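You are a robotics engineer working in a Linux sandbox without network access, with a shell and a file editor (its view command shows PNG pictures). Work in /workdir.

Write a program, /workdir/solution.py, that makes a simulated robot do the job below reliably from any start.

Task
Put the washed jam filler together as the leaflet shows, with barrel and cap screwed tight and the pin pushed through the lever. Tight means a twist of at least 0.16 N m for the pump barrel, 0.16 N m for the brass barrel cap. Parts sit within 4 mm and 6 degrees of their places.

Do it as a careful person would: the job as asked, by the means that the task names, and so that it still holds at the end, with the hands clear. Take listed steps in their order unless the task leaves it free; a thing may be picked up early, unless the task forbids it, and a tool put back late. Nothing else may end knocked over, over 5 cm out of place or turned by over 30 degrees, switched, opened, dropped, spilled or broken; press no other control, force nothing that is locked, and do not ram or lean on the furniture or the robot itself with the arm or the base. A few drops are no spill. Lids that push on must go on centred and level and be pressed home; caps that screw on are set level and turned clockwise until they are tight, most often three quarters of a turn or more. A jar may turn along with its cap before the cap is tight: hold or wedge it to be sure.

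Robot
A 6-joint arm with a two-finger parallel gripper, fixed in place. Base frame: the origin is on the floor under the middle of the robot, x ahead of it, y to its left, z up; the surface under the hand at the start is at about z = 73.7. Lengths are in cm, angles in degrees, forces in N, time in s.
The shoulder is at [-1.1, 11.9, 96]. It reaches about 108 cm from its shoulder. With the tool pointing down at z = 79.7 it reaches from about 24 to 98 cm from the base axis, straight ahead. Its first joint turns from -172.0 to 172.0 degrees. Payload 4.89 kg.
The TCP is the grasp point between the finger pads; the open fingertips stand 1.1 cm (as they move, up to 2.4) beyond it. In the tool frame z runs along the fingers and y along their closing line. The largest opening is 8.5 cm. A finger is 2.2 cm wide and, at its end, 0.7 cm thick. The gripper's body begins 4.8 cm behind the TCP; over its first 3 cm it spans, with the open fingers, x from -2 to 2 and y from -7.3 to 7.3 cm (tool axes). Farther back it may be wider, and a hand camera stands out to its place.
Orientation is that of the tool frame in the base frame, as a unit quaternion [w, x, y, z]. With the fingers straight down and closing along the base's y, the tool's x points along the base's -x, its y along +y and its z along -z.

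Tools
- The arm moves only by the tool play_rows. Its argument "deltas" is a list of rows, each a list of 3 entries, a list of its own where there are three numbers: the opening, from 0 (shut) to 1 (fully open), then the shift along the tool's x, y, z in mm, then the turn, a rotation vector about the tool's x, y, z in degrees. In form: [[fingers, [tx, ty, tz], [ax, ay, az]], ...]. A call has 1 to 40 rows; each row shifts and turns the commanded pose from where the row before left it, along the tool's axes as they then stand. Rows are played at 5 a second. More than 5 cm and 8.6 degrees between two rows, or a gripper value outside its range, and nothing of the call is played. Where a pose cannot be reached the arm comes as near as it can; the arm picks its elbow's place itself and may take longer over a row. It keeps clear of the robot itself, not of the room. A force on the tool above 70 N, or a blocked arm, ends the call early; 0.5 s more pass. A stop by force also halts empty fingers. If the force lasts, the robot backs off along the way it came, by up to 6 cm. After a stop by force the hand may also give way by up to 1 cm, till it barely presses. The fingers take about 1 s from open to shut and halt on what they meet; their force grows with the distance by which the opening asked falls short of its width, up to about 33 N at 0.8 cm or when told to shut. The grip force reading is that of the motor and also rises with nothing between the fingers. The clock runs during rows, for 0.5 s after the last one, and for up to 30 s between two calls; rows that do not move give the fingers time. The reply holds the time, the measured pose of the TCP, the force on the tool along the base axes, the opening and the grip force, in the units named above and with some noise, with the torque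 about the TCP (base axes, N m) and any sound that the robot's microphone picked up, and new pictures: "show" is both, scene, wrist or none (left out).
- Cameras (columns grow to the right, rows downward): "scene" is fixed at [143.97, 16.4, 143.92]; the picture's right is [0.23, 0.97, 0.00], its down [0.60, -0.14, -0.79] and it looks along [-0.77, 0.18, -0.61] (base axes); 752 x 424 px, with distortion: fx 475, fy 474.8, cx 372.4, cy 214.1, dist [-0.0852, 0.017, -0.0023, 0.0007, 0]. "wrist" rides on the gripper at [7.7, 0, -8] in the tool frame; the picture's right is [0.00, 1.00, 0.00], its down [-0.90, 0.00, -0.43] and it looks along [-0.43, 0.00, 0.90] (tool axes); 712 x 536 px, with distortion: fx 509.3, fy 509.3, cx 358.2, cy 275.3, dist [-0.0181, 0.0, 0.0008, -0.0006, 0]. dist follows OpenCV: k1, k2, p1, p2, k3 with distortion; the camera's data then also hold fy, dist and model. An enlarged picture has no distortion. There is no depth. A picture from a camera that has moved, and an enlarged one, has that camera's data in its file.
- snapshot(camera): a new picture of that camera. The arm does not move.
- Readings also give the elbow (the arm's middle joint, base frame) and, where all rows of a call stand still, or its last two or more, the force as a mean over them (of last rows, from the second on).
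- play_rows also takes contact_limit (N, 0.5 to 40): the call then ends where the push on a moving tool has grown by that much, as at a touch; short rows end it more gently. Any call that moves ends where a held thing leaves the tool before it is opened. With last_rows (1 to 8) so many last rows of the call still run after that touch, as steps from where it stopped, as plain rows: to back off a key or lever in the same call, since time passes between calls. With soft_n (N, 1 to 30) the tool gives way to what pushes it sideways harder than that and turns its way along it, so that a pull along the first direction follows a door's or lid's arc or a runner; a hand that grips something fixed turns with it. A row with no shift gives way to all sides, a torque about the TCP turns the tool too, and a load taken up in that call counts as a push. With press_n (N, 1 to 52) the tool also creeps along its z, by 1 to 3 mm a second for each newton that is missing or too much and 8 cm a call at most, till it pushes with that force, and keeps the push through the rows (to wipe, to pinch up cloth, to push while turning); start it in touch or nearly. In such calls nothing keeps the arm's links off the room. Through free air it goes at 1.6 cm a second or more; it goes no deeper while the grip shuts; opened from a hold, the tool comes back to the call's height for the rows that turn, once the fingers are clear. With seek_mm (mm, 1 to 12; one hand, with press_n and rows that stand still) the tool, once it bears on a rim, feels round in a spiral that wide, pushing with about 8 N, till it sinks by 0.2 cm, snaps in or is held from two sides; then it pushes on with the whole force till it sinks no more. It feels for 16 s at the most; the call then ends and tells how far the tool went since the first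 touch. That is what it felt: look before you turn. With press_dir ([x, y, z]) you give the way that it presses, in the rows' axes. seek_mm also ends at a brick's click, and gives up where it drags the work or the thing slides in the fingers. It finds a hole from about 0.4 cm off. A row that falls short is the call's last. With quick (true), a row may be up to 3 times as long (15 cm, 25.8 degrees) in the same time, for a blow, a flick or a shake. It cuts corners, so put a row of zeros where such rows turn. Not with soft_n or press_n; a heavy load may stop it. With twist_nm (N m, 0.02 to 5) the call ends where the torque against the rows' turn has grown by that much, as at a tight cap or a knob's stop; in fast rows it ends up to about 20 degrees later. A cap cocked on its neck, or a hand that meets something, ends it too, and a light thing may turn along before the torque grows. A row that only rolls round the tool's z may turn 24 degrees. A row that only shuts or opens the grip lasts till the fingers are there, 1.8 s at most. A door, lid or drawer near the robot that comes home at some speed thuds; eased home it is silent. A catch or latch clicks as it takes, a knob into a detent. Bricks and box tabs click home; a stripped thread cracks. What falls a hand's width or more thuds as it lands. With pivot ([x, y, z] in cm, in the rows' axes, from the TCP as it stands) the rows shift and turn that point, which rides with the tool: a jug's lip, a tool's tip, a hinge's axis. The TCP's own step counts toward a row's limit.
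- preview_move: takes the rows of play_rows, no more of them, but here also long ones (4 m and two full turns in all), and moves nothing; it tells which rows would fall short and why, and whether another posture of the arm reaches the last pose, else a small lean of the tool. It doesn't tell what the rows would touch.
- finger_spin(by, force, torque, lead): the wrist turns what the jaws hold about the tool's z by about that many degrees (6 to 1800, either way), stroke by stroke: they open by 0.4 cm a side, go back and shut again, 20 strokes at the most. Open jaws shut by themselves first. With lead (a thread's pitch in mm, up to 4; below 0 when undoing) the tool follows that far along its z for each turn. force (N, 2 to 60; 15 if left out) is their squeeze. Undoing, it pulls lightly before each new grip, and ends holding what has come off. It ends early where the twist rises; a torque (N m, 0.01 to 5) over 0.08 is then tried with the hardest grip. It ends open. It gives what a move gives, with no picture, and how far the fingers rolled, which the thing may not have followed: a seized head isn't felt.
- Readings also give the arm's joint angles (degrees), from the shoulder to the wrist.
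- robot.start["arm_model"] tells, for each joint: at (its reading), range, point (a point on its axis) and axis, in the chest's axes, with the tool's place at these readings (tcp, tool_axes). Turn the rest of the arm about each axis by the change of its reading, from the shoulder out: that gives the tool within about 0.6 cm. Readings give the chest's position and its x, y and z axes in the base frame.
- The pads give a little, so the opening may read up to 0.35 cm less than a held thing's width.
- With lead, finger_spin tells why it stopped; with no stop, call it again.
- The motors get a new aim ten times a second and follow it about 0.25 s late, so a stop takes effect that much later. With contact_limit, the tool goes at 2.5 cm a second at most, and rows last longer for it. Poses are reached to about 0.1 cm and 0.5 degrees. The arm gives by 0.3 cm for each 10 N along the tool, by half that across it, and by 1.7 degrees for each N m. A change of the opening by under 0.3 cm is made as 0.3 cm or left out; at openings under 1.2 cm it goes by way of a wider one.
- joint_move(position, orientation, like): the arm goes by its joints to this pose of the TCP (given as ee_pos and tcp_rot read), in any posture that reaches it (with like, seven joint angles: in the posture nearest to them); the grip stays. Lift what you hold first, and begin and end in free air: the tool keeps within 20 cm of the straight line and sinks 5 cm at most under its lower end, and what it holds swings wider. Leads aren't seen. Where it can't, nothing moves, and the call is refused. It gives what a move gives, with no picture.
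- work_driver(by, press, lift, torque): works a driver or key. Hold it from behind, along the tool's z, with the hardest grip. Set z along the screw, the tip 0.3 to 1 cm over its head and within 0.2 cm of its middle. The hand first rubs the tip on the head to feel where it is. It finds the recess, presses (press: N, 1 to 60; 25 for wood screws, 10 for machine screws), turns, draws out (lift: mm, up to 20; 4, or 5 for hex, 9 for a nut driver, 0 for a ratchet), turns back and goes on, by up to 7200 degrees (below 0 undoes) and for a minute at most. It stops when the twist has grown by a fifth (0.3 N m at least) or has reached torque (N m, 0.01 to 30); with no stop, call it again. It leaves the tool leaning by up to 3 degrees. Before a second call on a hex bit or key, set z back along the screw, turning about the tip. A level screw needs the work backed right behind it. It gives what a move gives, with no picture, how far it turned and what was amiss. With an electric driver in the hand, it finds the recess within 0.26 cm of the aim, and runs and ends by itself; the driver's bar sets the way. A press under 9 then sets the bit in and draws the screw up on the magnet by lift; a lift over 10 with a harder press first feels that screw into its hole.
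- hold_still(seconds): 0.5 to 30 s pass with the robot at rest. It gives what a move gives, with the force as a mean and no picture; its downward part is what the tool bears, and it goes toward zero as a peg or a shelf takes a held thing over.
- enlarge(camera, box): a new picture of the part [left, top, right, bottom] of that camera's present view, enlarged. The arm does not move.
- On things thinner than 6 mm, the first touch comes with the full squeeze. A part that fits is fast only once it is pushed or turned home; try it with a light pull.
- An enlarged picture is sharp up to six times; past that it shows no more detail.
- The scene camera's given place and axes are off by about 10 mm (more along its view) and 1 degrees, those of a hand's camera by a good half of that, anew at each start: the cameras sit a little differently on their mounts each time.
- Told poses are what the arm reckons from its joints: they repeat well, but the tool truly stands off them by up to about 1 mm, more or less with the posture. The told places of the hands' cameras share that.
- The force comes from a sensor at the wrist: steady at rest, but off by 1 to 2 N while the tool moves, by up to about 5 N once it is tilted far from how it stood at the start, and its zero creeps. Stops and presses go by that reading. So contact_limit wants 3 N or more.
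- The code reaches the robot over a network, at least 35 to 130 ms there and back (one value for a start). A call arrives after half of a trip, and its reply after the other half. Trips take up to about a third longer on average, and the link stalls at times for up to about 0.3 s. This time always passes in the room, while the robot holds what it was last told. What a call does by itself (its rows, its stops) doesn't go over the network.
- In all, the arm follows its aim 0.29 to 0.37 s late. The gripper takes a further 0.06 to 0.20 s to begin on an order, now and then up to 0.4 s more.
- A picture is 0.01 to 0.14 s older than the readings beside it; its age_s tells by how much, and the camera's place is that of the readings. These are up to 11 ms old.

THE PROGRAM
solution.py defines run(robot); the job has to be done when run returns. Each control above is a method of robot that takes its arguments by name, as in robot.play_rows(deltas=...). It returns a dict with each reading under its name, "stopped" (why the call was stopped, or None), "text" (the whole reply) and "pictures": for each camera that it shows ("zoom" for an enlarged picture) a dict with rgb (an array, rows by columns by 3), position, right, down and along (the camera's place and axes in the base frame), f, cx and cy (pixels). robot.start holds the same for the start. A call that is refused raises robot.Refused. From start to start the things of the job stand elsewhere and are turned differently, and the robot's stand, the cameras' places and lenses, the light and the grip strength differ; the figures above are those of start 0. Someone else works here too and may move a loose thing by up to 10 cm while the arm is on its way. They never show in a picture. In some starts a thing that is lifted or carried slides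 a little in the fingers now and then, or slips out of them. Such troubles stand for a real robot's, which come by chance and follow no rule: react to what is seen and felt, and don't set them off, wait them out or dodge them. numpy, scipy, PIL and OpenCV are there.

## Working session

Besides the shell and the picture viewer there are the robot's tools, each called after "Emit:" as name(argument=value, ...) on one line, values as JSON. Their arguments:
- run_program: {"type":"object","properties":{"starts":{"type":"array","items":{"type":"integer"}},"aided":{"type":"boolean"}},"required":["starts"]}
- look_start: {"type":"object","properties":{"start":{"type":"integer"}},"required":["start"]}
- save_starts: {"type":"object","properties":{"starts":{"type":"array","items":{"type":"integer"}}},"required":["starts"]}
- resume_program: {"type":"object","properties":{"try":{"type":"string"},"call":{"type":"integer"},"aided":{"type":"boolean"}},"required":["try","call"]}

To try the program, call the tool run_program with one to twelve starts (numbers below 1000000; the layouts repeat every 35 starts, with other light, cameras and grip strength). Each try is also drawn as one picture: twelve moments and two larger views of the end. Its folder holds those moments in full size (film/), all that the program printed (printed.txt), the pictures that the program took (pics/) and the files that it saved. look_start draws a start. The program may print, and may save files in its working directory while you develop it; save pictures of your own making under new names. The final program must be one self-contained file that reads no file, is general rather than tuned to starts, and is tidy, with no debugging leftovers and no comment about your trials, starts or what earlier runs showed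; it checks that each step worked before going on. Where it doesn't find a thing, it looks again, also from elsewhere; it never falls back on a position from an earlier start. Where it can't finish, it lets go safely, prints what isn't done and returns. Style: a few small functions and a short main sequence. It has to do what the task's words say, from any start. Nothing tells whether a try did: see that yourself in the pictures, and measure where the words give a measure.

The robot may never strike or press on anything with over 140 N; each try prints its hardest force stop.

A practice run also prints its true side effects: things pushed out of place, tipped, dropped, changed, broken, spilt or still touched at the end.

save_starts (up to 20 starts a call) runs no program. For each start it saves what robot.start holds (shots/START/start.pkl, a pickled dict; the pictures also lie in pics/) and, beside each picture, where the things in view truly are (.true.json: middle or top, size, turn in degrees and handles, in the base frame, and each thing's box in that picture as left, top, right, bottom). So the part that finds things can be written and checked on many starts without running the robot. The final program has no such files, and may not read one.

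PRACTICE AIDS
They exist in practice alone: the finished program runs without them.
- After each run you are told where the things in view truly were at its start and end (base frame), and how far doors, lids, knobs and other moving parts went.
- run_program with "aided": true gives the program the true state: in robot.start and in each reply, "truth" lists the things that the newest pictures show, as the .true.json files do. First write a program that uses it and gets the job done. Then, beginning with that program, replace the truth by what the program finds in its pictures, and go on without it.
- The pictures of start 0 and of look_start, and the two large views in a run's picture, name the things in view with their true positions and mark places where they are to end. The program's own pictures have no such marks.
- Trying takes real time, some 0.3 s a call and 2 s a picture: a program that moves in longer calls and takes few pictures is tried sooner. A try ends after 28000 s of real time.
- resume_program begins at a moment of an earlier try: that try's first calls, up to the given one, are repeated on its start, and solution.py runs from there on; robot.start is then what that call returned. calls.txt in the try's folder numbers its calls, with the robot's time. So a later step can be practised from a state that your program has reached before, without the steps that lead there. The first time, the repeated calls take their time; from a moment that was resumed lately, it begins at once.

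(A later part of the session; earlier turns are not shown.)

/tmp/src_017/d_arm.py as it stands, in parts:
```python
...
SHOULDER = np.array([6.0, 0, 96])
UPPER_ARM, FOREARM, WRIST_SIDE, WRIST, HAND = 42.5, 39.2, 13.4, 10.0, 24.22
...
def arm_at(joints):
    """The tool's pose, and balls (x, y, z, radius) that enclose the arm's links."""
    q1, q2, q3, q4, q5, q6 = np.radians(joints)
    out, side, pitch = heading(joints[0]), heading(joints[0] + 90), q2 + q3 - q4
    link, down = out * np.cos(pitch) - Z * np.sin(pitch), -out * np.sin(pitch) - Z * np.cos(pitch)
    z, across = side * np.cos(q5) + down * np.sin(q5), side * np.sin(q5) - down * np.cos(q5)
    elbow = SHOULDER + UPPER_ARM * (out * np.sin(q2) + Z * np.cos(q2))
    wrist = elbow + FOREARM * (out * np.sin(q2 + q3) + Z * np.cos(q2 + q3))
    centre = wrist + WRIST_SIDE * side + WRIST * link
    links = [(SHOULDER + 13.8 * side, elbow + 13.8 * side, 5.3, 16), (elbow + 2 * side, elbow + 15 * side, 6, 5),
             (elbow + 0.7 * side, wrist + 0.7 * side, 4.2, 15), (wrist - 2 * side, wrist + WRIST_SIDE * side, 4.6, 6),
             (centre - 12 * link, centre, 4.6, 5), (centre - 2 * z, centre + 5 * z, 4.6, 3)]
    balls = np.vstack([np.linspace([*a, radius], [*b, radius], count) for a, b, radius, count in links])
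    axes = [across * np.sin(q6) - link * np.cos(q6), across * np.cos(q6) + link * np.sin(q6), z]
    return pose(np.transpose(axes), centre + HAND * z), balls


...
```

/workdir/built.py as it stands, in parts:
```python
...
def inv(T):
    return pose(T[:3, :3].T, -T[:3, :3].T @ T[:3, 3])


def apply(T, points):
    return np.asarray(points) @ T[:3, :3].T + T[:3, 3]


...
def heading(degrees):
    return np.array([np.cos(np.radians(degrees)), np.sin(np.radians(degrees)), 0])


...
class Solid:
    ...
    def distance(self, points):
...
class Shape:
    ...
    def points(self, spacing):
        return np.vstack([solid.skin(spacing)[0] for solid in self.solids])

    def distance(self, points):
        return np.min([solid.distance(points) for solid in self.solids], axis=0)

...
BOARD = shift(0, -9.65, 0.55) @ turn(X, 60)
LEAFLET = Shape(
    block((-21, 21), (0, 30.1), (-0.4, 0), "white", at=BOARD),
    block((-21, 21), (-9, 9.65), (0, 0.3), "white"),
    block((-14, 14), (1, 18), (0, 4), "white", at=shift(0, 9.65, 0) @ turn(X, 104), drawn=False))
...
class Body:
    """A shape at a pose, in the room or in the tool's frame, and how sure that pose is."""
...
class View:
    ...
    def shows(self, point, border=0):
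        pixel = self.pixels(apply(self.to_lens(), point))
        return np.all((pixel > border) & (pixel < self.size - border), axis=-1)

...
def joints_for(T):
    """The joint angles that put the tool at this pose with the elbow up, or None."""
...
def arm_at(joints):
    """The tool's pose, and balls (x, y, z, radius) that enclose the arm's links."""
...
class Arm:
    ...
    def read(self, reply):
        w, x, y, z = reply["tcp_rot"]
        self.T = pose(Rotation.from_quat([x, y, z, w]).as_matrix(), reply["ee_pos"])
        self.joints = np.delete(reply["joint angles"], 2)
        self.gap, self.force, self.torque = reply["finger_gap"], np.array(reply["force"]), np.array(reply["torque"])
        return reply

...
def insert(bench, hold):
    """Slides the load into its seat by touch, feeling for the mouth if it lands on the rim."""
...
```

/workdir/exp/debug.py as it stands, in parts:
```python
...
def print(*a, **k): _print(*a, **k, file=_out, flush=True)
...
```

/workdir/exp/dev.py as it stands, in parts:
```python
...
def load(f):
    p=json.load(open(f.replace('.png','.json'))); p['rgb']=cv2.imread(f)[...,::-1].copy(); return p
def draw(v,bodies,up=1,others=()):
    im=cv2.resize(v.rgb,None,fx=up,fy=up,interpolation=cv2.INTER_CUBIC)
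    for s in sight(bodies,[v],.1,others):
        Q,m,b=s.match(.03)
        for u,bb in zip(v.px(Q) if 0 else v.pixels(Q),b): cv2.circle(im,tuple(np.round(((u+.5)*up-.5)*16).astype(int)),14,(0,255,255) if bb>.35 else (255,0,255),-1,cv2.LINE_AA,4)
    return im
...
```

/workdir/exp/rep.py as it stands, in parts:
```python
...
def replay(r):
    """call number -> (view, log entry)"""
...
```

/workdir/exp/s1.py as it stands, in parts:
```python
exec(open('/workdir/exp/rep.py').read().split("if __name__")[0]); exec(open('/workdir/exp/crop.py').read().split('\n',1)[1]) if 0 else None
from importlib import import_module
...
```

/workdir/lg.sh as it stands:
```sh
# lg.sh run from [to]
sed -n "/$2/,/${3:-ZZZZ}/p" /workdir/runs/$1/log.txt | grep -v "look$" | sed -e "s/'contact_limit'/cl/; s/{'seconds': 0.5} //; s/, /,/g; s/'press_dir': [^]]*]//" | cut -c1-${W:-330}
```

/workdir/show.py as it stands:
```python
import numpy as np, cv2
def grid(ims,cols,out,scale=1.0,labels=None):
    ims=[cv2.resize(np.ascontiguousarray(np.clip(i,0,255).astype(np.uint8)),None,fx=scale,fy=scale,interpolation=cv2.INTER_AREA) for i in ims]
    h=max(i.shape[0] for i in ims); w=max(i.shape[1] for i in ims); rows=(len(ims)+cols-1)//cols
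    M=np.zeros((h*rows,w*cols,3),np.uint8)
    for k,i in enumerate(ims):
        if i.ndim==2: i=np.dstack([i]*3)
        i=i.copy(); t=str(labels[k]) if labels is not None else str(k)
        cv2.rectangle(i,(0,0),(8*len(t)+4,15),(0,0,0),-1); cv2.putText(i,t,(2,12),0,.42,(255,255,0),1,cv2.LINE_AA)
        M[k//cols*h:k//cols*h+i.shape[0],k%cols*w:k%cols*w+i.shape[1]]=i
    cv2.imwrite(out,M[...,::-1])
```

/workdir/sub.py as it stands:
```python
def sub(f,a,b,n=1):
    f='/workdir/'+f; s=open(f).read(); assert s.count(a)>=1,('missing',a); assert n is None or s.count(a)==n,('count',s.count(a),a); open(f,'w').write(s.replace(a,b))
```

View /workdir/v/b.png

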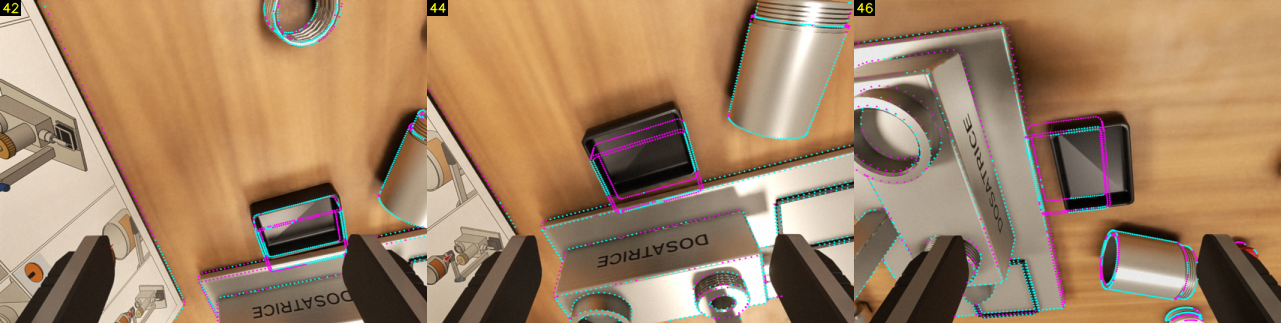

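View /workdir/v/a.png

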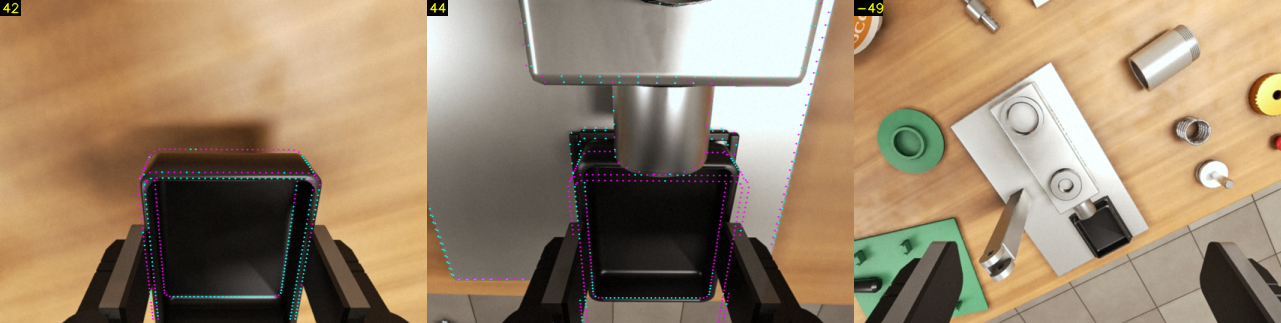

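```bash
cd /workdir && f(){ W=175 ./lg.sh $1 "$2" "$3" | grep -v -E "^  #[0-9]+ t[0-9]+ play[0-9]+  p.*/0\.[0-9] $"; }; f 018_start5 "== spring" "== barrel" | head -22; f 018_start5 "== lever" "== pin" | head -24;  f 018_start16 "== nozzle" "== valve" | head -12; f 018_start3 "== pin" "== hopper" | head -16
```

```text
== spring after call 92
 fit spring 0.81 [ 6.55 51.27 75.56] z[ 0.   -0.01  1.  ] [95,97]
 plan 0.1s cost 0.0 open 5.7 tilt 0 q[ 74.  25. 122. 148.  90.  -3.] cost 0.1 open 5.7 tilt 0 q[ 52.  32.  95. 127.  90.  -5.] [-0.    0.    3.49] 
 fit spring 0.83 [ 6.55 51.31 75.54] z[ 0.   -0.01  1.  ] [100]
  #101 t204 play11 {cl: 5} p[6.51,51.19,77.29] F[0.3,0.3,0.3] M[-0.04,0.04,0.02] g5.73/0.1 
 fit spring 0.83 [ 6.52 51.17 75.57] z[ 0.   -0.01  1.  ] [102]
  #103 t206 play3  p[6.5,51.19,77.3] F[0.21,0.2,0.24] M[-0.03,0.04,0.02] g3.69/28.3 
  #104 t208 play8 {cl: 15} p[6.49,51.21,80.35] F[0.2,0.2,0.0] M[-0.03,0.03,-0.01] g0.96/1.5 stopped in row 8: the held thing left the tool; the commanded pose is now the measu
Trying again: the spring did not come up.
  #105 t209 hold0 p[6.49,51.2,80.35] F[0.04,0.07,-0.15] M[-0.03,-0.02,-0.02] g0.0/23.2 
  #106 t211 play3  p[6.06,48.48,86.7] F[0.2,0.3,0.2] M[-0.05,0.01,-0.02] g0.0/22.7 
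 fit spring 0.80 [ 6.52 51.28 75.55] z[-0.   -0.01  1.  ] [108,110]
 plan 0.1s cost 0.0 open 5.7 tilt 0 q[ 74.  25. 122. 148.  90.  -0.] cost 0.1 open 5.7 tilt 0 q[ 52.  32.  95. 127.  90.  -5.] [-0.    0.    3.49] 
 fit spring 0.85 [ 6.52 51.3  75.53] z[-0.   -0.01  1.  ] [113]
  #114 t226 play11 {cl: 5} p[6.49,51.27,77.23] F[0.1,0.2,0.7] M[-0.02,0.02,0.01] g5.67/0.1 
 fit spring 0.80 [ 6.47 51.21 75.57] z[-0.   -0.01  1.  ] [115]
  #116 t228 play3  p[6.49,51.27,77.24] F[0.23,0.13,0.6] M[0.0,0.06,0.0] g3.69/28.2 
  #117 t230 play8 {cl: 15} p[6.49,51.29,80.26] F[0.2,-0.1,-0.4] M[0.02,0.03,0.0] g3.69/27.7 
   held 0.79 [ 0.07  0.03 -0.  ] [ 0.  -0.1 -0. ] SLID 0.83 [0.01 0.02 0.06] [ 0.  -3.3  0. ] 0.3s
  #119 t235 play16  p[34.43,58.76,87.61] F[0.3,0.3,-0.1] M[-0.03,0.04,0.0] g3.69/28.1 
   held 0.86 [ 0.02  0.04 -0.04] [0. 0. 0.] loose 0.76 [-0.43  0.1   0.49] [ 0.  -2.2  0. ] 0.4s
   base 0.81 moved [0.02 0.03 0.04]
== lever after call 319
 fit lever 0.79 [79.02 59.61 74.98] z[ 0.7  -0.71 -0.03] [322,324]
 plan 1.4s cost 3.4 open 3.0 tilt 17 q[  30.   69.   42.  127.   84. -103.] cost 0.9 open 3.0 tilt 0 q[ 51.  26.  89. 116.  90.  54.] [-2.04  0.    6.2 ] 
 fit lever 0.80 [78.97 59.45 75.27] z[ 0.69 -0.72 -0.01] [327]
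  #328 t742 play11 {cl: 5} p[77.74,59.94,76.96] F[-0.2,0.5,0.2] M[-0.1,-0.04,0.0] g2.97/0.0 
 fit lever 0.85 [79.11 59.73 74.6 ] z[ 0.67 -0.74  0.05] [329]
Trying again: the fingers missed the lever.
 fit lever 0.79 [79.   59.61 75.03] z[ 0.7  -0.71 -0.03] [333,335]
 plan 1.1s cost 3.0 open 3.0 tilt 17 q[  30.   68.   43.  127.   84. -103.] cost 0.9 open 3.0 tilt 0 q[ 51.  26.  89. 116.  90.  54.] [-2.04  0.    6.2 ] 
 fit lever 0.80 [79.01 59.72 74.82] z[ 0.69 -0.72 -0.06] [338]
  #339 t764 play12 {cl: 5} p[77.71,60.08,77.06] F[-0.3,0.4,0.4] M[-0.1,-0.04,-0.02] g3.03/0.0 
 fit lever 0.85 [78.96 59.47 75.19] z[ 0.7  -0.72 -0.03] [340]
  #341 t766 play3  p[77.69,60.1,77.15] F[-0.51,0.36,1.47] M[-0.08,-0.06,-0.04] g0.99/29.1 
  #342 t769 play8 {cl: 15} p[77.69,60.08,80.06] F[-0.3,0.5,-1.3] M[-0.08,-0.04,-0.02] g0.99/29.6 
   held 0.88 [-0.   -0.   -0.04] [-0.2  0.4 -0. ] loose 0.86 [ 0.04 -0.    0.37] [-0.2  5.2 -0. ] 0.4s
  #344 t771 play32  p[71.81,61.97,87.15] F[-0.1,0.4,0.0] M[-0.06,-0.02,-0.01] g0.0/21.8 stopped in row 6: the held thing left the tool; the commanded pose is now the measured 
Trying again: the arm did not arrive (stopped in row 6: the held thing left the tool; the commanded pose is now the measured one).
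  #345 t772 hold0 p[71.82,61.98,87.16] F[-0.21,0.45,-0.25] M[-0.06,-0.06,-0.01] g0.0/21.8 
  #346 t774 play6  p[71.63,55.42,90.78] F[-0.3,0.6,-0.2] M[-0.09,-0.03,-0.03] g0.0/21.0 
 fit lever 0.05 [72.89 61.16 74.92] z[-1.    0.05 -0.  ] [348,350]
 fit lever 0.65 [78.22 61.97 75.3 ] z[ 0.58 -0.81 -0.03] [350]
 fit lever 0.76 [78.56 61.92 74.79] z[ 0.57 -0.82 -0.  ] [352,354]
 plan 0.4s NONE
 plan 1.2s cost 2.6 open 3.2 tilt 13 q[ 31.  73.  31. 117.  89.  86.] cost 0.6 open 3.2 tilt 0 q[ 14.  39.  97. 136.  90.  14.] [-0.   -2.14  9.2 ] stopover
== nozzle after call 49
  #53 t102 play12  p[50.57,84.26,87.66] F[0.3,-1.3,1.5] M[0.09,0.01,-0.04] g8.48/0.0 the upper arm leant on something,up to 17 N
 fit nozzle 0.76 [46.7  91.06 76.01] z[-0.99  0.11  0.01] [52,54]
 plan 5.6s cost 5.1 open 1.6 tilt 30 q[ 55.  73.  39. 138.  76.  65.] cost 1.2 open 2.9 tilt 0 q[ 62.  35.  94. 129.  90. -26.] [-2.09  0.    5.7 ] 
  #55 t110 play3  p[50.53,84.26,87.64] F[0.43,-0.66,1.63] M[-0.04,0.04,0.01] g1.57/0.0 the upper arm leant on something,up to 13 N
  #56 t115 play19  p[45.41,87.69,82.2] F[0.4,0.0,0.5] M[-0.03,0.07,0.02] g1.57/0.0 the upper arm leant on something,up to 6 N
 fit nozzle 0.61 [47.19 91.46 75.17] z[-0.97  0.19 -0.12] [57]
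  #58 t118 play12 {cl: 5} p[45.9,90.1,78.64] F[1.2,-0.4,1.1] M[-0.03,0.15,0.07] g1.57/0.0 the upper arm leant on something,up to 69 N hardest press of base,trunk or arm so far
 fit nozzle 0.73 [47.21 91.33 75.37] z[-0.95  0.22 -0.2 ] [59]
  #60 t120 play3  p[45.83,90.16,78.57] F[0.99,-0.52,0.94] M[0.01,0.11,0.04] g0.0/20.2 the upper arm leant on something,up to 70 N hardest press of base,trunk or arm so far: 70
  #61 t121 play3  p[46.23,90.24,80.54] F[0.97,-0.56,0.85] M[0.03,0.1,0.03] g1.6/0.0 the upper arm leant on something,up to 71 N hardest press of base,trunk or arm so far: 71 N
  #62 t123 play7  p[45.91,87.76,84.84] F[0.1,-0.8,0.3] M[0.08,0.04,-0.01] g1.6/0.2 the upper arm leant on something,up to 34 N hardest press of base,trunk or arm so far: 71 N
== pin after call 380
 fit pin 0.77 [57.04 87.71 74.97] z[ 0.27 -0.96  0.02] [383,385]
 plan 3.7s cost 3.2 open 3.6 tilt 29 q[ 47.  78.  26. 127.  72. 122.] cost 1.9 open 3.6 tilt 28 q[ 37.  65.  42.  90. 112. -50.] [-2.43  0.    4.68] stopover
 fit pin 0.66 [56.94 87.6  74.88] z[ 0.28 -0.96  0.04] [388]
  #389 t941 play12 {cl: 5} p[57.91,84.59,80.7] F[0.2,0.0,-1.2] M[0.07,0.01,0.03] g3.64/0.1 the upper arm leant on something,up to 81 N hardest press of base,trunk or arm so fa
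  #390 t943 play6  p[57.76,82.16,85.03] F[0.6,0.4,-0.6] M[-0.02,0.07,0.06] g3.64/0.1 the upper arm leant on something,up to 19 N hardest press of base,trunk or arm so far: 81 
Trying again: the fingers missed the pin.
  #391 t947 play17  p[52.42,83.8,85.15] F[-0.1,0.7,-0.2] M[-0.07,-0.03,-0.01] g3.64/0.0 hardest press of base,trunk or arm so far: 81 N
  #392 t949 play3  p[52.42,83.79,85.15] F[-0.16,0.61,-0.26] M[-0.05,-0.05,-0.02] g8.51/0.0 hardest press of base,trunk or arm so far: 81 N
  #394 t952 play10  p[58.09,81.77,85.1] F[0.5,-0.4,-1.0] M[0.09,0.08,0.03] g8.51/0.2 hardest press of base,trunk or arm so far: 81 N
 fit pin 0.77 [57.03 87.67 74.99] z[ 0.27 -0.96  0.02] [393,395]
 plan 3.8s cost 3.1 open 3.6 tilt 29 q[ 47.  78.  27. 128.  72. 123.] cost 1.9 open 3.6 tilt 28 q[ 37.  65.  42.  90. 112. -50.] [-2.43  0.    4.68] stopover
  #396 t958 play3  p[58.08,81.78,85.1] F[0.42,-0.26,-1.04] M[0.08,0.04,0.03] g3.56/0.0 hardest press of base,trunk or arm so far: 81 N
  #397 t964 play24  p[57.03,83.31,81.82] F[1.3,-0.2,-0.4] M[0.04,0.14,0.12] g3.56/0.2 hardest press of base,trunk or arm so far: 81 N
 fit pin 0.64 [56.94 87.6  74.93] z[ 0.26 -0.96  0.06] [398]
  #399 t968 play12 {cl: 5} p[58.04,84.77,79.64] F[0.7,0.1,-0.9] M[0.03,0.07,0.07] g3.56/0.0 the upper arm leant on something,up to 81 N hardest press of base,trunk or arm so f
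```

```bash
cd /workdir && grep -c "leant" runs/01[5-8]_*/log.txt; grep -h -o -E "the [a-z ]+ (leant|struck|hit|touched)[a-z ]*" runs/01[5-8]_*/log.txt | sort | uniq -c; cat > /tmp/l.py <<'E'
__name__='x'
exec(open('/workdir/exp/rep.py').read())
for r,ns in [('018_start16',[52,54,57,59]),('018_start3',[383,385,388,393,398])]:
    V,E=replay(r)
    for n in ns:
        q=joints_for(E[n]['tool']); print(r,n,q, arm_at(q)[1][15] if q is not None else '')
    print('table',E[n]['bodies']['table'][:3,3],E[n]['bodies']['table'][:2,0],'leaflet',E[n]['bodies']['leaflet'][:3,3])
E
python3 /tmp/l.py; ls runs/018_start3/film
```

```text
runs/015_start8/log.txt:0
runs/016_start0/log.txt:0
runs/016_start2/log.txt:0
runs/016_start4/log.txt:0
runs/017_start0/log.txt:0
runs/017_start18/log.txt:0
runs/017_start4/log.txt:0
runs/017_start8/log.txt:0
runs/018_start1/log.txt:0
runs/018_start10/log.txt:0
runs/018_start12/log.txt:0
runs/018_start14/log.txt:0
runs/018_start16/log.txt:15
runs/018_start3/log.txt:11
runs/018_start5/log.txt:0
runs/018_start8/log.txt:0
     26 the upper arm leant on something
018_start16 52 [ 57.99  63.64  34.15 112.39  89.69  -2.07] [ 14.48  39.61 114.87   5.3 ]
018_start16 54 [ 48.57  72.61  17.49  97.76  68.36 -69.82] [ 22.49  39.54 108.7    5.3 ]
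018_start16 57 [ 53.96  65.2   47.49 139.08  74.86  64.3 ] [ 17.54  39.32 113.83   5.3 ]
018_start16 59 [ 54.74  72.15  38.78 137.84  75.59  64.74] [ 18.08  41.   109.03   5.3 ]
table [22.6  63.12 74.88] [-1.    0.02] leaflet [-6.91 44.9  74.96]
018_start3 383 [ 54.39  66.07  37.78 125.63  95.51  13.39] [ 17.4   39.62 113.24   5.3 ]
018_start3 385 [ 45.03  72.88  21.79 107.96  71.9  -53.01] [ 24.95  38.49 108.51   5.3 ]
018_start3 388 [ 46.14  69.95  36.8  129.12  71.91 121.62] [ 23.71  38.35 110.57   5.3 ]
018_start3 393 [ 54.38  66.11  37.75 125.64  95.53  13.49] [ 17.41  39.62 113.21   5.3 ]
018_start3 398 [ 46.08  69.98  36.6  128.66  71.65 121.4 ] [ 23.76  38.34 110.55   5.3 ]
table [19.13 62.41 74.2 ] [1.   0.09] leaflet [-3.41 45.5  73.97]
00_0s.png
01_52s.png
02_105s.png
03_140s.png
04_198s.png
05_276s.png
06_385s.png
07_532s.png
08_741s.png
09_872s.png
10_1021s.png
11_1182s.png
```

View /workdir/runs/018_start3/film.png

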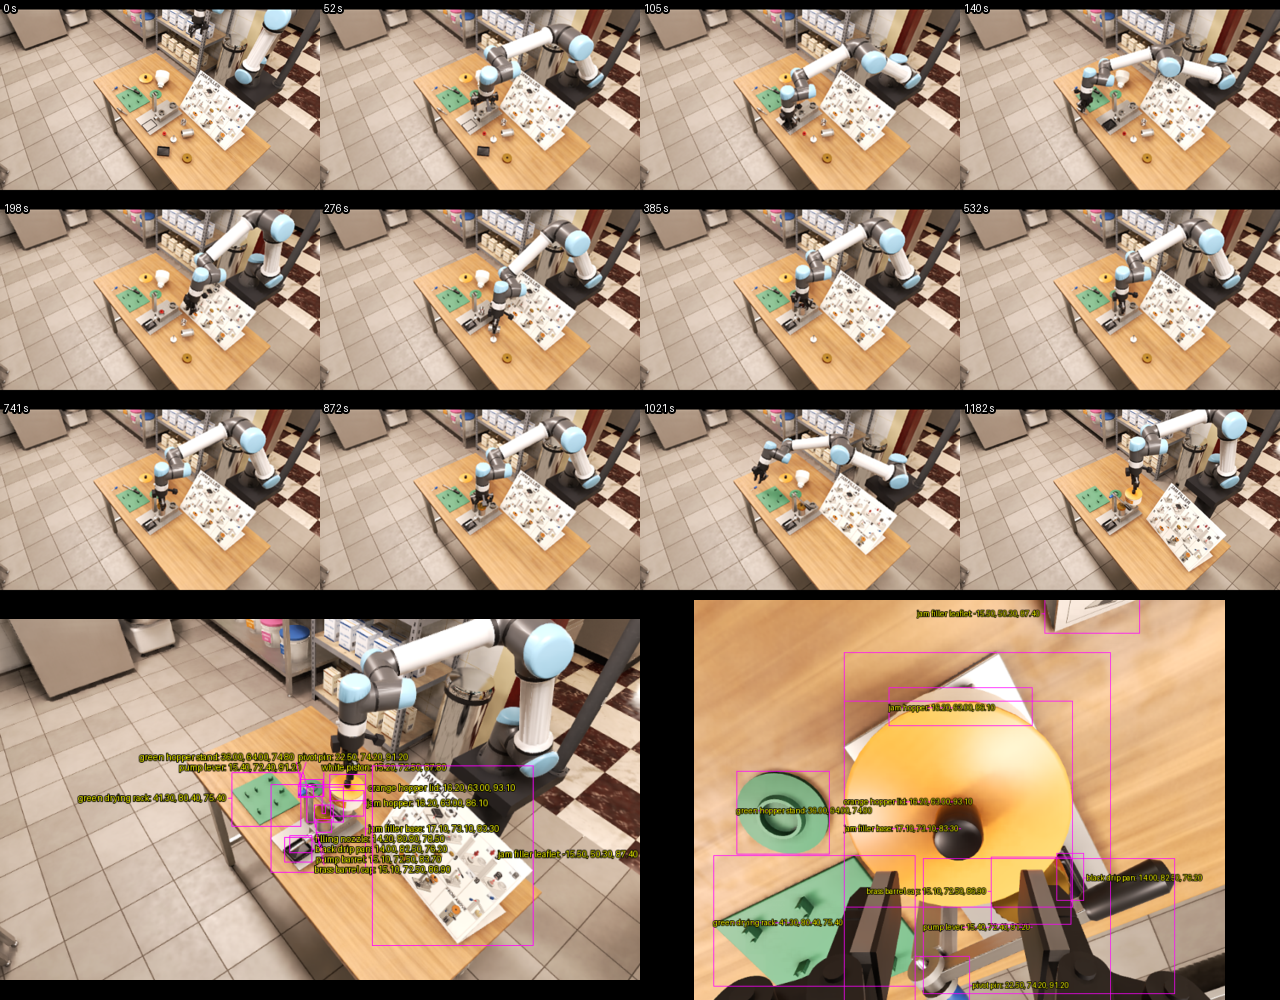

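```bash
cd /workdir && cat > /tmp/l.py <<'E'
__name__='x'
exec(open('/workdir/exp/rep.py').read())
ims=[]
for r,ns in [('018_start16',[52,54,57,59]),('018_start3',[383,385,388,398])]:
    V,E=replay(r)
    for n in ns:
        q=joints_for(E[n]['tool']); L=E[n]['bodies']['leaflet']; balls=arm_at(q)[1]
        pts=apply(L,LEAFLET.points(.5)); d=np.linalg.norm(balls[:,None,:3]-pts,axis=2).min(1)-balls[:,3]
        d2=LEAFLET.distance(apply(inv(L),balls[:,:3]))-balls[:,3]
        print(r,n,q,'true dist',d.min().round(2),d.argmin(),'field',d2.min().round(2))
    print(L[:3,3],np.degrees(np.arctan2(L[1,0],L[0,0])), apply(L@BOARD,[[-21,30.1,0],[21,30.1,0]]))
    b=Body(LEAFLET,L)
    vs=sorted([V[k] for k in sorted(E)[:10]],key=lambda v:-v.shows(apply(L,LEAFLET.points(2.))).sum())[:3]
    ims+=[draw(v,[b]) for v in vs]
grid(ims,3,'v/a.png',.6)
E
python3 /tmp/l.py; grep -n "leant" runs/018_start3/log.txt | cut -c1-150
```

```text
018_start16 52 [ 57.99  63.64  34.15 112.39  89.69  -2.07] true dist 5.95 12 field 5.98
018_start16 54 [ 48.57  72.61  17.49  97.76  68.36 -69.82] true dist 2.53 12 field 2.46
018_start16 57 [ 53.96  65.2   47.49 139.08  74.86  64.3 ] true dist 5.25 12 field 5.28
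018_start16 59 [ 54.74  72.15  38.78 137.84  75.59  64.74] true dist 1.02 13 field 1.03
[-6.91 44.9  74.96] 179.07072660041936 [[ 13.97  39.14 101.6 ]
 [-28.03  39.82 101.55]]
018_start3 383 [ 54.39  66.07  37.78 125.63  95.51  13.39] true dist 6.59 13 field 6.61
018_start3 385 [ 45.03  72.88  21.79 107.96  71.9  -53.01] true dist 4.3 20 field 4.27
018_start3 388 [ 46.14  69.95  36.8  129.12  71.91 121.62] true dist 5.39 20 field 5.33
018_start3 398 [ 46.08  69.98  36.6  128.66  71.65 121.4 ] true dist 5.4 20 field 5.34
[-3.41 45.5  73.97] -175.89786816123566 [[ 17.94  41.46 100.56]
 [-23.96  38.46 100.56]]
91:  #62 t138 play11 {'contact_limit': 5} p[33.55, 91.39, 77.46] F[0.7, -0.7, -0.9] M[0.12, 0.09, 0.06] g2.04/0.0 the upper arm leant on something, up
94:  #64 t140 play3  p[33.54, 91.32, 77.33] F[0.64, -0.37, -0.5] M[0.04, 0.09, 0.07] g0.87/38.0 the upper arm leant on something, up to 29 N
95:  #65 t143 play8 {'contact_limit': 15} p[33.43, 91.36, 80.15] F[0.8, -0.4, -2.0] M[0.08, 0.14, 0.05] g0.87/38.3 the upper arm leant on something, u
503:  #389 t941 play12 {'contact_limit': 5} p[57.91, 84.59, 80.7] F[0.2, 0.0, -1.2] M[0.07, 0.01, 0.03] g3.64/0.1 the upper arm leant on something, up
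504:  #390 t943 play6  p[57.76, 82.16, 85.03] F[0.6, 0.4, -0.6] M[-0.02, 0.07, 0.06] g3.64/0.1 the upper arm leant on something, up to 19 N hardest pr
517:  #399 t968 play12 {'contact_limit': 5} p[58.04, 84.77, 79.64] F[0.7, 0.1, -0.9] M[0.03, 0.07, 0.07] g3.56/0.0 the upper arm leant on something, u
531:  #409 t994 play12 {'contact_limit': 5} p[57.49, 85.62, 77.96] F[0.8, 0.1, -0.4] M[0.01, 0.07, 0.08] g3.64/0.0 the upper arm leant on something, u
534:  #411 t996 play3  p[57.46, 85.62, 78.22] F[0.48, -0.14, 2.23] M[0.01, 0.09, 0.08] g0.0/28.4 the upper arm leant on something, up to 49 N hardest 
535:  #412 t998 play3  p[57.47, 85.61, 77.94] F[0.7, -0.05, 0.37] M[0.03, 0.06, 0.07] g3.61/0.1 the upper arm leant on something, up to 48 N hardest p
536:  #413 t1000 play7  p[57.07, 83.31, 81.72] F[1.0, 0.3, -1.3] M[0.06, 0.11, 0.07] g3.61/0.1 the upper arm leant on something, up to 46 N hardest pr
549:  #422 t1025 play12 {'contact_limit': 5} p[57.67, 85.9, 77.32] F[0.6, 0.2, -0.9] M[0.02, 0.05, 0.05] g3.61/0.0 the upper arm leant on something, u
```

View /workdir/v/a.png

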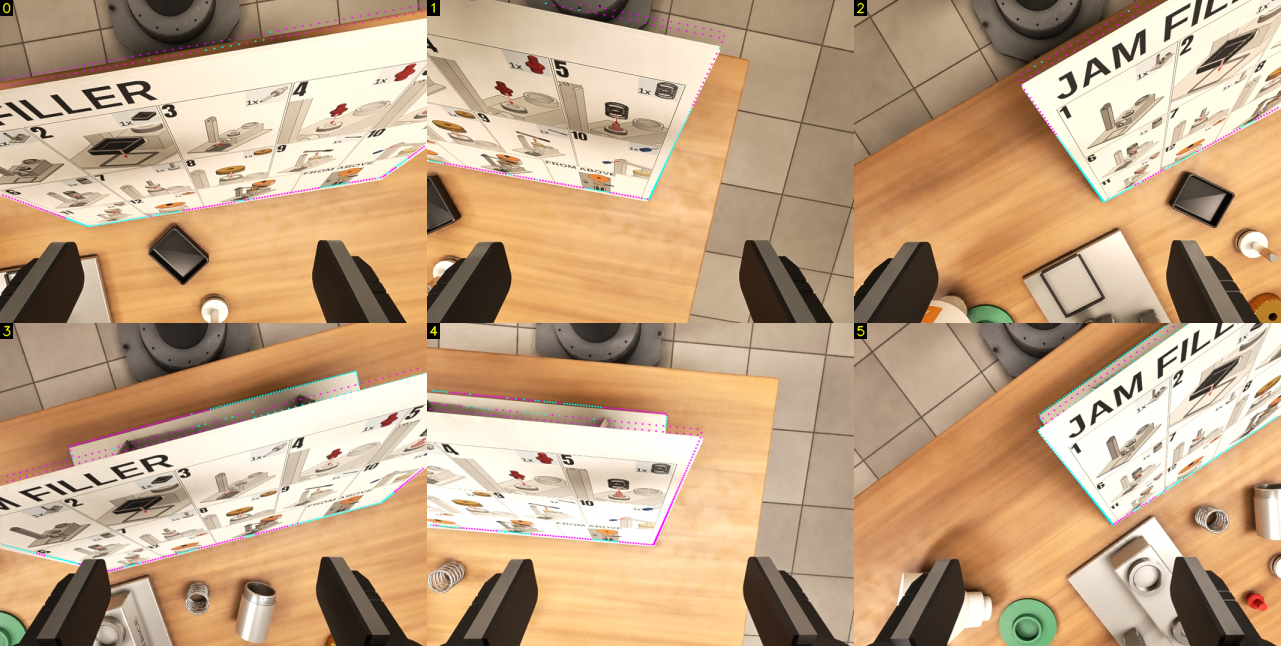

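```bash
cd /workdir && grep -h "fit leaflet" runs/018_start16/log.txt; echo; grep -h "fit leaflet" runs/018_start5/log.txt runs/018_start8/log.txt; W=230 ./lg.sh 018_start16 "#4[6-9] " "#56 "; tail -22 runs/018_start16/log.txt | head -10 | cut -c1-150; python3 - <<'E'
import cv2,glob,numpy as np
ims=[cv2.imread(f) for r in ('018_start3','018_start16') for f in sorted(glob.glob(f'runs/{r}/film/*'))[:5:2]]
print(ims[0].shape, sorted(glob.glob('runs/018_start16/film/*'))[:5])
from show import grid
grid([i[...,::-1] for i in ims],3,'v/a.png',.8)
E
```

```text
 fit leaflet 0.76 [-6.93 44.89 88.27] z[-0. -0.  1.] [2, 4, 6, 8, 10, 12, 14, 16, 18, 20]
 fit leaflet 0.88 [-7.21 45.73 88.18] z[0. 0. 1.] [73, 75]
 fit leaflet 0.69 [-7.21 45.71 88.17] z[0.   0.01 1.  ] [78]
 fit leaflet 0.60 [-7.21 45.71 88.16] z[0.   0.01 1.  ] [80]
 fit leaflet 0.69 [-14.69  48.21  88.07] z[0.01 0.   1.  ] [467, 469]
 fit leaflet 0.94 [-15.58  48.25  88.1 ] z[0.   0.01 1.  ] [472]

 fit leaflet 0.77 [ 4.78 33.7  87.08] z[ 0.   -0.01  1.  ] [2, 4, 6, 8, 10, 12, 14, 16, 18, 20]
 fit leaflet 0.85 [ 4.84 33.77 87.06] z[-0.  0.  1.] [356, 358]
 fit leaflet 0.72 [ 4.73 33.72 87.04] z[-0.  0.  1.] [361]
 fit leaflet 0.80 [ 4.6  33.69 87.13] z[-0.01 -0.    1.  ] [363]
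 fit leaflet 0.88 [-2.46 40.46 86.93] z[-0. -0.  1.] [516, 518]
 fit leaflet 0.75 [-2.74 40.26 86.99] z[-0.01 -0.    1.  ] [521]
 fit leaflet 0.69 [-2.55 40.35 86.93] z[-0.  0.  1.] [523]
 fit leaflet 0.89 [ 4.23 36.24 87.67] z[-0. -0.  1.] [2, 4, 6, 8, 10, 12, 14, 16, 18, 20]
 fit leaflet 0.89 [ 4.29 36.06 87.61] z[-0.  0.  1.] [356, 358]
 fit leaflet 0.63 [ 4.1  36.04 87.61] z[-0.  0.  1.] [361]
 fit leaflet 0.67 [ 4.1  36.01 87.59] z[-0.  0.  1.] [363]
 fit leaflet 0.90 [-6.19 41.95 87.63] z[0. 0. 1.] [453, 455]
 fit leaflet 0.57 [-6.33 41.76 87.65] z[-0.01 -0.    1.  ] [458]
 fit leaflet 0.58 [-6.18 41.81 87.62] z[0. 0. 1.] [460]
  #46 t90 play7 {cl: 5} p[24.28,62.68,78.57] F[-0.4,-0.5,3.7] M[-0.1,0.09,0.01] g5.6/24.6 
  #47 t91 play3  p[24.26,62.69,78.37] F[-0.03,0.27,1.25] M[-0.05,0.04,0.01] g7.6/0.1 
  #48 t94 play7  p[24.27,62.66,83.37] F[0.0,-0.2,0.3] M[0.02,0.0,0.0] g7.6/0.1 
 fit pan 0.71 [24.21 62.72 76.87] z[-0.  0.  1.] [49]
== nozzle after call 49
  #50 t97 play12  p[43.66,85.77,88.64] F[0.1,-0.1,0.6] M[0.0,0.01,0.0] g7.6/0.0 
  #51 t99 play3  p[43.66,85.78,88.64] F[0.13,-0.06,0.66] M[0.02,0.04,0.02] g8.51/0.1 
  #53 t102 play12  p[50.57,84.26,87.66] F[0.3,-1.3,1.5] M[0.09,0.01,-0.04] g8.48/0.0 the upper arm leant on something,up to 17 N
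 fit nozzle 0.76 [46.7  91.06 76.01] z[-0.99  0.11  0.01] [52,54]
 plan 5.6s cost 5.1 open 1.6 tilt 30 q[ 55.  73.  39. 138.  76.  65.] cost 1.2 open 2.9 tilt 0 q[ 62.  35.  94. 129.  90. -26.] [-2.09  0.    5.7 ] 
  #55 t110 play3  p[50.53,84.26,87.64] F[0.43,-0.66,1.63] M[-0.04,0.04,0.01] g1.57/0.0 the upper arm leant on something,up to 13 N
  #56 t115 play19  p[45.41,87.69,82.2] F[0.4,0.0,0.5] M[-0.03,0.07,0.02] g1.57/0.0 the upper arm leant on something,up to 6 N
  #467 look
  #468 t1016 play20  p[-24.93, 57.89, 119.75] F[0.4, -0.8, -0.1] M[0.11, 0.05, 0.05] g8.51/0.0 hardest press of base, trunk or arm so far: 78 N
  #469 look
 fit leaflet 0.69 [-14.69  48.21  88.07] z[0.01 0.   1.  ] [467, 469]
  #470 t1018 play3  p[-24.92, 57.89, 119.76] F[0.24, -0.78, -0.17] M[0.1, 0.02, 0.04] g2.37/0.0 hardest press of base, trunk or arm so far: 78 N
  #471 t1023 play19  p[8.56, 40.47, 104.39] F[-0.5, -0.2, 1.9] M[-0.09, -0.15, -0.07] g2.37/0.0 hardest press of base, trunk or arm so far: 78 N
  #472 look
 fit leaflet 0.94 [-15.58  48.25  88.1 ] z[0.   0.01 1.  ] [472]
Traceback (most recent call last):
  File "solution.py", line 1622, in run
(400, 640, 3) ['runs/018_start16/film/00_0s.png', 'runs/018_start16/film/01_49s.png', 'runs/018_start16/film/02_86s.png', 'runs/018_start16/film/03_135s.png', 'runs/018_start16/film/04_181s.png']
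```

View /workdir/v/a.png

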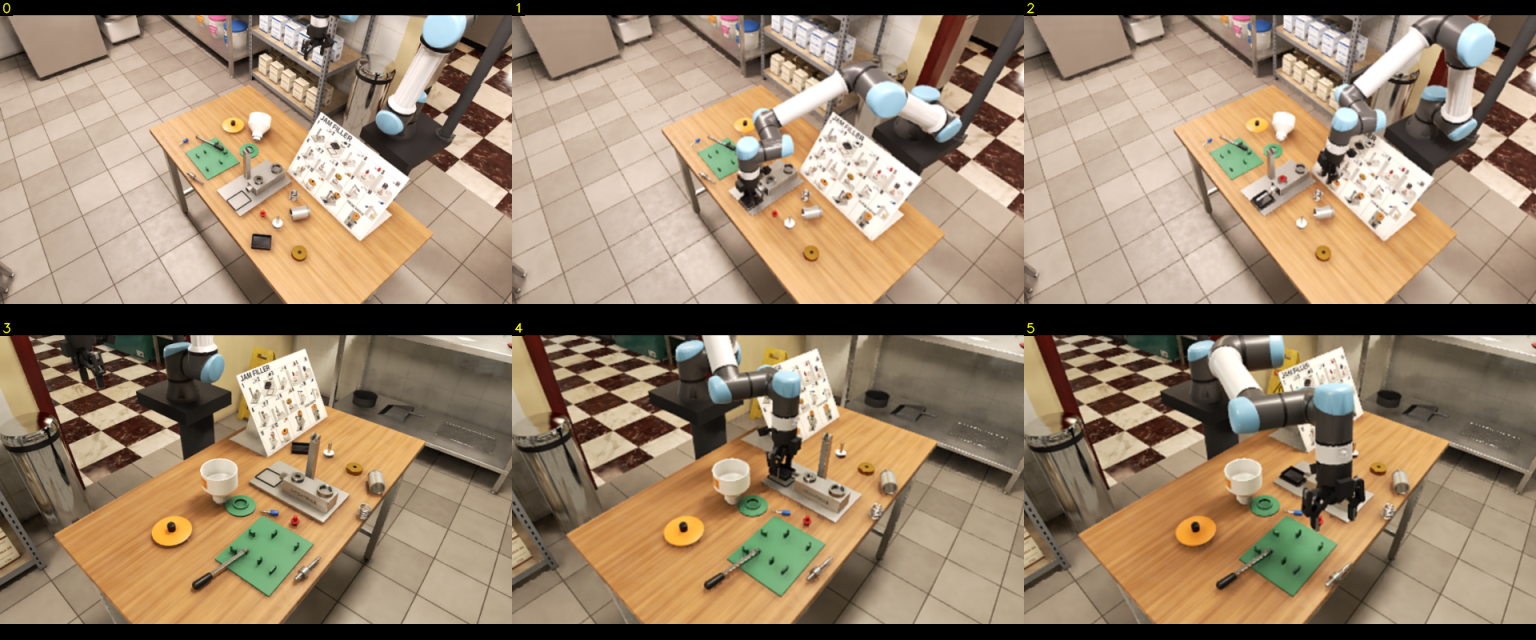

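```bash
cd /workdir && cat > /tmp/e2.py <<'E'
import sys; sys.path.insert(0,'/workdir')
from sub import sub
s=open('src/d_arm.py').read()
a=s.index('    links = [(SHOULDER'); b=s.index('    axes = [across')
s=s[:a]+'''    links = [(SHOULDER + offset * side, 6.6, elbow + offset * side, 6.6, 14) for offset in (10.5, 17.5)]
    links += [(elbow + offset * side, 6.3, wrist + offset * side, 4.7, 14) for offset in (-2, 3.5)]
    links += [(wrist, 4.6, wrist + WRIST_SIDE * side, 4.6, 6), (centre - 13 * link, 4.6, centre, 4.6, 6),
              (centre - 3 * z, 4.6, centre + 5 * z, 4.6, 4)]
    balls = np.vstack([np.linspace([*a, first], [*b, last], count) for a, first, b, last, count in links])
'''+s[b:]
open('src/d_arm.py','w').write(s)
E
python3 /tmp/e2.py; cat > /tmp/l.py <<'E'
__name__='x'
exec(open('/workdir/exp/rep.py').read())
for r in sorted(glob.glob('runs/01[678]_*')):
    L=pickle.load(open(r+'/log.pkl','rb')); out=[]
    for e in L:
        if 'leaflet' not in e['bodies']: continue
        q=joints_for(e['tool'])
        if q is None: continue
        balls=arm_at(q)[1]; d=LEAFLET.distance(apply(inv(e['bodies']['leaflet']),balls[:,:3]))-balls[:,3]
        if d.min()<1.5: out.append(f"#{e['n']}:{d.min():.1f}(b{d.argmin()})")
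    print(r[5:],*out[:12])
E
python3 /tmp/l.py; grep -E "^==|held [0-9]" runs/018_start5/log.txt | sed -E 's/ +/ /g; s/ [0-9.]+s$//' | cut -c1-110
```

```text
016_start0
016_start2 #148:-0.3(b22) #298:-0.8(b21) #300:1.3(b21) #303:0.6(b21) #305:-1.9(b22) #307:-1.9(b22)
016_start4 #59:0.9(b19) #61:-1.2(b20) #64:-0.6(b20) #66:-2.3(b20) #68:-2.2(b20)
017_start0
017_start18 #341:1.1(b21) #343:0.4(b21) #346:1.1(b21)
017_start4 #52:1.0(b19) #54:-1.2(b20) #57:-0.6(b20) #59:-2.3(b20) #62:-1.6(b20) #112:1.1(b62) #340:1.1(b20)
017_start8
018_start1
018_start10
018_start12
018_start14
018_start16 #54:-0.9(b25) #59:-1.1(b25) #67:-0.2(b25) #69:0.1(b25) #87:1.1(b25) #94:-1.7(b25) #97:-0.9(b25) #139:0.5(b26) #142:1.4(b26)
018_start3 #63:0.4(b25) #155:1.3(b50) #385:1.1(b25) #395:1.5(b25) #410:-2.2(b26) #423:-3.4(b26) #426:-2.3(b26)
018_start5 #226:1.1(b41) #322:-1.1(b20) #324:0.9(b18) #327:-0.9(b19) #329:-2.6(b20) #333:-0.9(b19) #335:1.0(b19) #338:-0.9(b19) #340:-2.6(b20) #343:-2.0(b20) #348:1.2(b19) #350:-0.2(b19)
018_start8 #61:1.0(b21) #324:0.7(b20) #329:0.5(b21) #332:1.3(b20) #337:0.6(b21) #339:-1.4(b21) #342:-0.7(b21) #352:-0.6(b21) #354:0.5(b21) #370:0.0(b23) #375:-0.4(b23) #377:-3.2(b23)
== pan after call 30
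 held 0.73 [-0.05 -0.04 -0.02] [0. 0.1 0. ] loose 0.67 [-0.04 -0.04 -0.03] [0.1 0.3 0.1]
 held 0.69 [-0.14 0.03 0.04] [ 0. 0.2 -0. ] loose 0.62 [-0.14 0.03 0.03] [ 0.1 0.6 -0. ]
== nozzle after call 50
 held 0.84 [-0.06 0.01 0.04] [0. 0.6 0.2] loose 0.78 [-0.06 0.01 0.04] [0. 0.8 0.2]
 held 0.87 [ 0. -0.01 0.02] [0. 0. 0.1] loose 0.81 [-0.01 -0.01 0.04] [ 0. -0.2 0.1]
== valve after call 72
 held 0.77 [-0.05 0.03 0.01] [-0. 0. -0.] loose 0.71 [-0.13 0.03 0.13] [-0.1 0.5 0. ]
 held 0.74 [0.01 0.05 0.01] [0. 0. 0.] loose 0.69 [-0.01 0.05 0.04] [0. 0.3 0. ]
== spring after call 92
 held 0.79 [ 0.07 0.03 -0. ] [ 0. -0.1 -0. ] SLID 0.83 [0.01 0.02 0.06] [ 0. -3.3 0. ]
 held 0.86 [ 0.02 0.04 -0.04] [0. 0. 0.] loose 0.76 [-0.43 0.1 0.49] [ 0. -2.2 0. ]
== barrel after call 125
 held 0.78 [-0.06 0.01 0.02] [ 0. 0. -0.] loose 0.75 [-0.07 0.02 0.04] [ 0.2 0.3 -0.2]
 held 0.85 [-0.03 -0.01 0.01] [-0. -0. 0.] loose 0.78 [-0.03 -0.02 -0.02] [-0.1 1.2 0.1]
 held 0.87 [-0.03 0.06 0.11] [ 0. -0.1 -0. ] loose 0.85 [-0.1 0.07 0.16] [ 0. -0.7 0. ]
 held 0.89 [-0.04 -0.02 0. ] [-0. -0.1 -0. ] loose 0.84 [-0.07 -0.01 0.01] [-0.1 -0.5 -0. ]
== piston after call 216
 held 0.97 [-0.03 0.04 0. ] [-0.1 -0. -0. ] loose 0.90 [-0.03 0.03 0.01] [-0.2 0. -0. ]
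 held 0.94 [-0.01 0.01 0.01] [-0.1 0. -0. ] loose 0.88 [-0.03 0.01 0.04] [-0.2 0.2 0. ]
== cap after call 236
 held 0.89 [ 0.01 0.04 -0.04] [ 0. 0.1 -0. ] loose 0.83 [ 0.03 0.04 -0.07] [ 0. 0.6 -0. ]
 held 0.86 [ 0.01 -0.01 0. ] [-0. 0.1 -0. ] loose 0.81 [ 0.02 -0.01 -0.01] [-0. 0.6 -0. ]
== lever after call 319
 held 0.88 [-0. -0. -0.04] [-0.2 0.4 -0. ] loose 0.86 [ 0.04 -0. 0.37] [-0.2 5.2 -0. ]
 held 0.87 [-0.02 0.03 -0.1 ] [ 0. -0.5 -0. ] loose 0.72 [-0.32 0.08 0.49] [ 0.1 -2. -0.1]
 held 0.83 [ 0.01 -0.02 -0. ] [-0. 0. 0.1] loose 0.78 [-0.24 0.02 0.22] [-0. 1.7 -0.2]
 held 0.86 [-0.03 0.04 -0.06] [ 0. -0.3 0.3] loose 0.82 [0. 0.04 0.5 ] [0. 4.1 0.3]
 held 0.79 [0.02 0.02 0.02] [ 0. 0.1 -0.1] loose 0.74 [-0.21 -0. 0.48] [ 0. -6.2 -0.3]
== pin after call 427
 held 0.79 [ 0.01 -0.03 0.03] [-0. -0. -0.1] loose 0.74 [-0.01 -0.02 0.07] [-0.1 13.2 -0.1]
 held 0.79 [-0.05 0.02 0.03] [ 0.1 -0. -0. ] loose 0.73 [-0.1 0.03 0.1 ] [ 0. 0.9 -0.1]
 held 0.80 [-0.02 -0.04 0.06] [0. 0.5 0.1] loose 0.75 [-0.02 -0.04 0.07] [0. 0.7 0.2]
 held 0.79 [-0.05 0.04 -0.01] [0. 0.1 0.2] loose 0.73 [-0.2 0.05 0.36] [-0. -6. 0.4]
== hopper after call 471
 held 0.75 [-0.08 0.09 0.03] [0.1 0.1 0. ] loose 0.69 [-0.09 0.09 0.05] [ 0.1 0.1 -0. ]
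 held 0.78 [ 0.01 -0.01 0.05] [0. 0. 0.] loose 0.72 [ 0.01 -0.01 0.07] [-0. 0.1 0. ]
== lid after call 492
 held 0.90 [-0.02 0.1 0.01] [-0.1 -0. -0. ] loose 0.84 [-0.02 0.1 0.02] [-0.1 -0. -0. ]
 held 0.88 [ 0.03 0.05 -0.02] [-0. -0.1 -0. ] loose 0.82 [ 0.03 0.05 -0.02] [ 0. -0.2 0. ]
```

```bash
cd /workdir && grep "leant" runs/018_start16/log.txt | sed -E 's/^ *(#[0-9]+).*(p\[[^]]*\]).*up to ([0-9]+).*/\1 \2 \3N/' | tr '\n' ';'; echo; cat > /tmp/l.py <<'E'
__name__='x'
exec(open('/workdir/exp/rep.py').read())
import re
rows=[]
for r in sorted(glob.glob('runs/01[678]_*')):
    L=pickle.load(open(r+'/log.pkl','rb')); txt=open(r+'/log.txt').read()
    hit={int(m) for m in re.findall(r'#(\d+) [^\n]*leant',txt)}
    for e in L:
        if 'leaflet' not in e['bodies']: continue
        q=joints_for(e['tool'])
        if q is None: continue
        if r.endswith('start3') and e['n']>64: continue
        o,s=heading(q[0]),heading(q[0]+90); a=o*np.sin(np.radians(q[1]))+Z*np.cos(np.radians(q[1])); el=SHOULDER+42.5*a
        P=(apply(e['bodies']['leaflet']@BOARD,np.linspace([-21,30.1,0],[21,30.1,0],85))-el)@np.c_[a,s,np.cross(a,s)]
        rows.append((r[5:],e['n'],e['n']-1 in hit and e['n']+1 in hit,P))
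for r,n,h,P in rows:
    d=np.linalg.norm(P-[0,15,0],axis=1)
    if h or d.min()<13: print(r,n,'HIT' if h else '',P[d.argmin()].round(1),d.min().round(1))
E
python3 /tmp/l.py
```

```text
#53 p[50.57, 84.26, 87.66] 17N;#55 p[50.53, 84.26, 87.64] 13N;#56 p[45.41, 87.69, 82.2] 6N;#58 p[45.9, 90.1, 78.64] 69N;#60 p[45.83, 90.16, 78.57] 70N;#61 p[46.23, 90.24, 80.54] 71N;#62 p[45.91, 87.76, 84.84] 34N;#66 p[47.79, 85.3, 88.64] 18N;#68 p[45.83, 87.0, 88.59] 18N;#70 p[38.44, 89.72, 86.75] 6N;#93 p[45.96, 92.36, 77.71] 36N;#138 p[19.97, 93.37, 78.72] 46N;#140 p[19.97, 93.32, 78.78] 52N;#141 p[19.93, 93.31, 81.28] 42N;#212 p[-10.53, 77.47, 83.88] 79N;
016_start2 305  [-8.5 10.4 -7.9] 12.5
016_start2 307  [-8.5 10.4 -7.9] 12.5
018_start14 44  [-3.5 15.1 -8.5] 9.2
018_start16 54 HIT [-7.8 19.9 -5. ] 10.5
018_start16 57 HIT [ -7.2  16.6 -10.2] 12.5
018_start16 59 HIT [-6.  16.1 -5.9] 8.5
018_start16 65  [-6.2 14.  -9.2] 11.1
018_start16 67 HIT [-6.6 17.2 -6.6] 9.6
018_start16 69 HIT [-5.9 15.3 -7.3] 9.4
018_start16 71  [-6.5 14.1 -8.7] 10.8
018_start16 87  [-5.7 20.3 -7.2] 10.6
018_start16 94  [-6.1 22.1 -2.3] 9.6
018_start16 97  [-6.2 22.1 -3.6] 10.1
018_start16 132  [ -4.3  15.3 -11.4] 12.2
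018_start16 137  [ -4.   15.1 -10.7] 11.4
018_start16 139 HIT [-3.2 15.  -7.4] 8.1
018_start16 142  [-3.4 15.  -8.3] 9.0
018_start16 203  [ -1.2  14.8 -11.4] 11.5
018_start16 208  [ -2.7  15.3 -10.4] 10.7
018_start3 56  [-5.1 14.2 -9.6] 10.9
018_start3 61  [ -5.3  14.8 -11.6] 12.7
018_start3 63 HIT [-4.1 14.3 -7.8] 8.8
```

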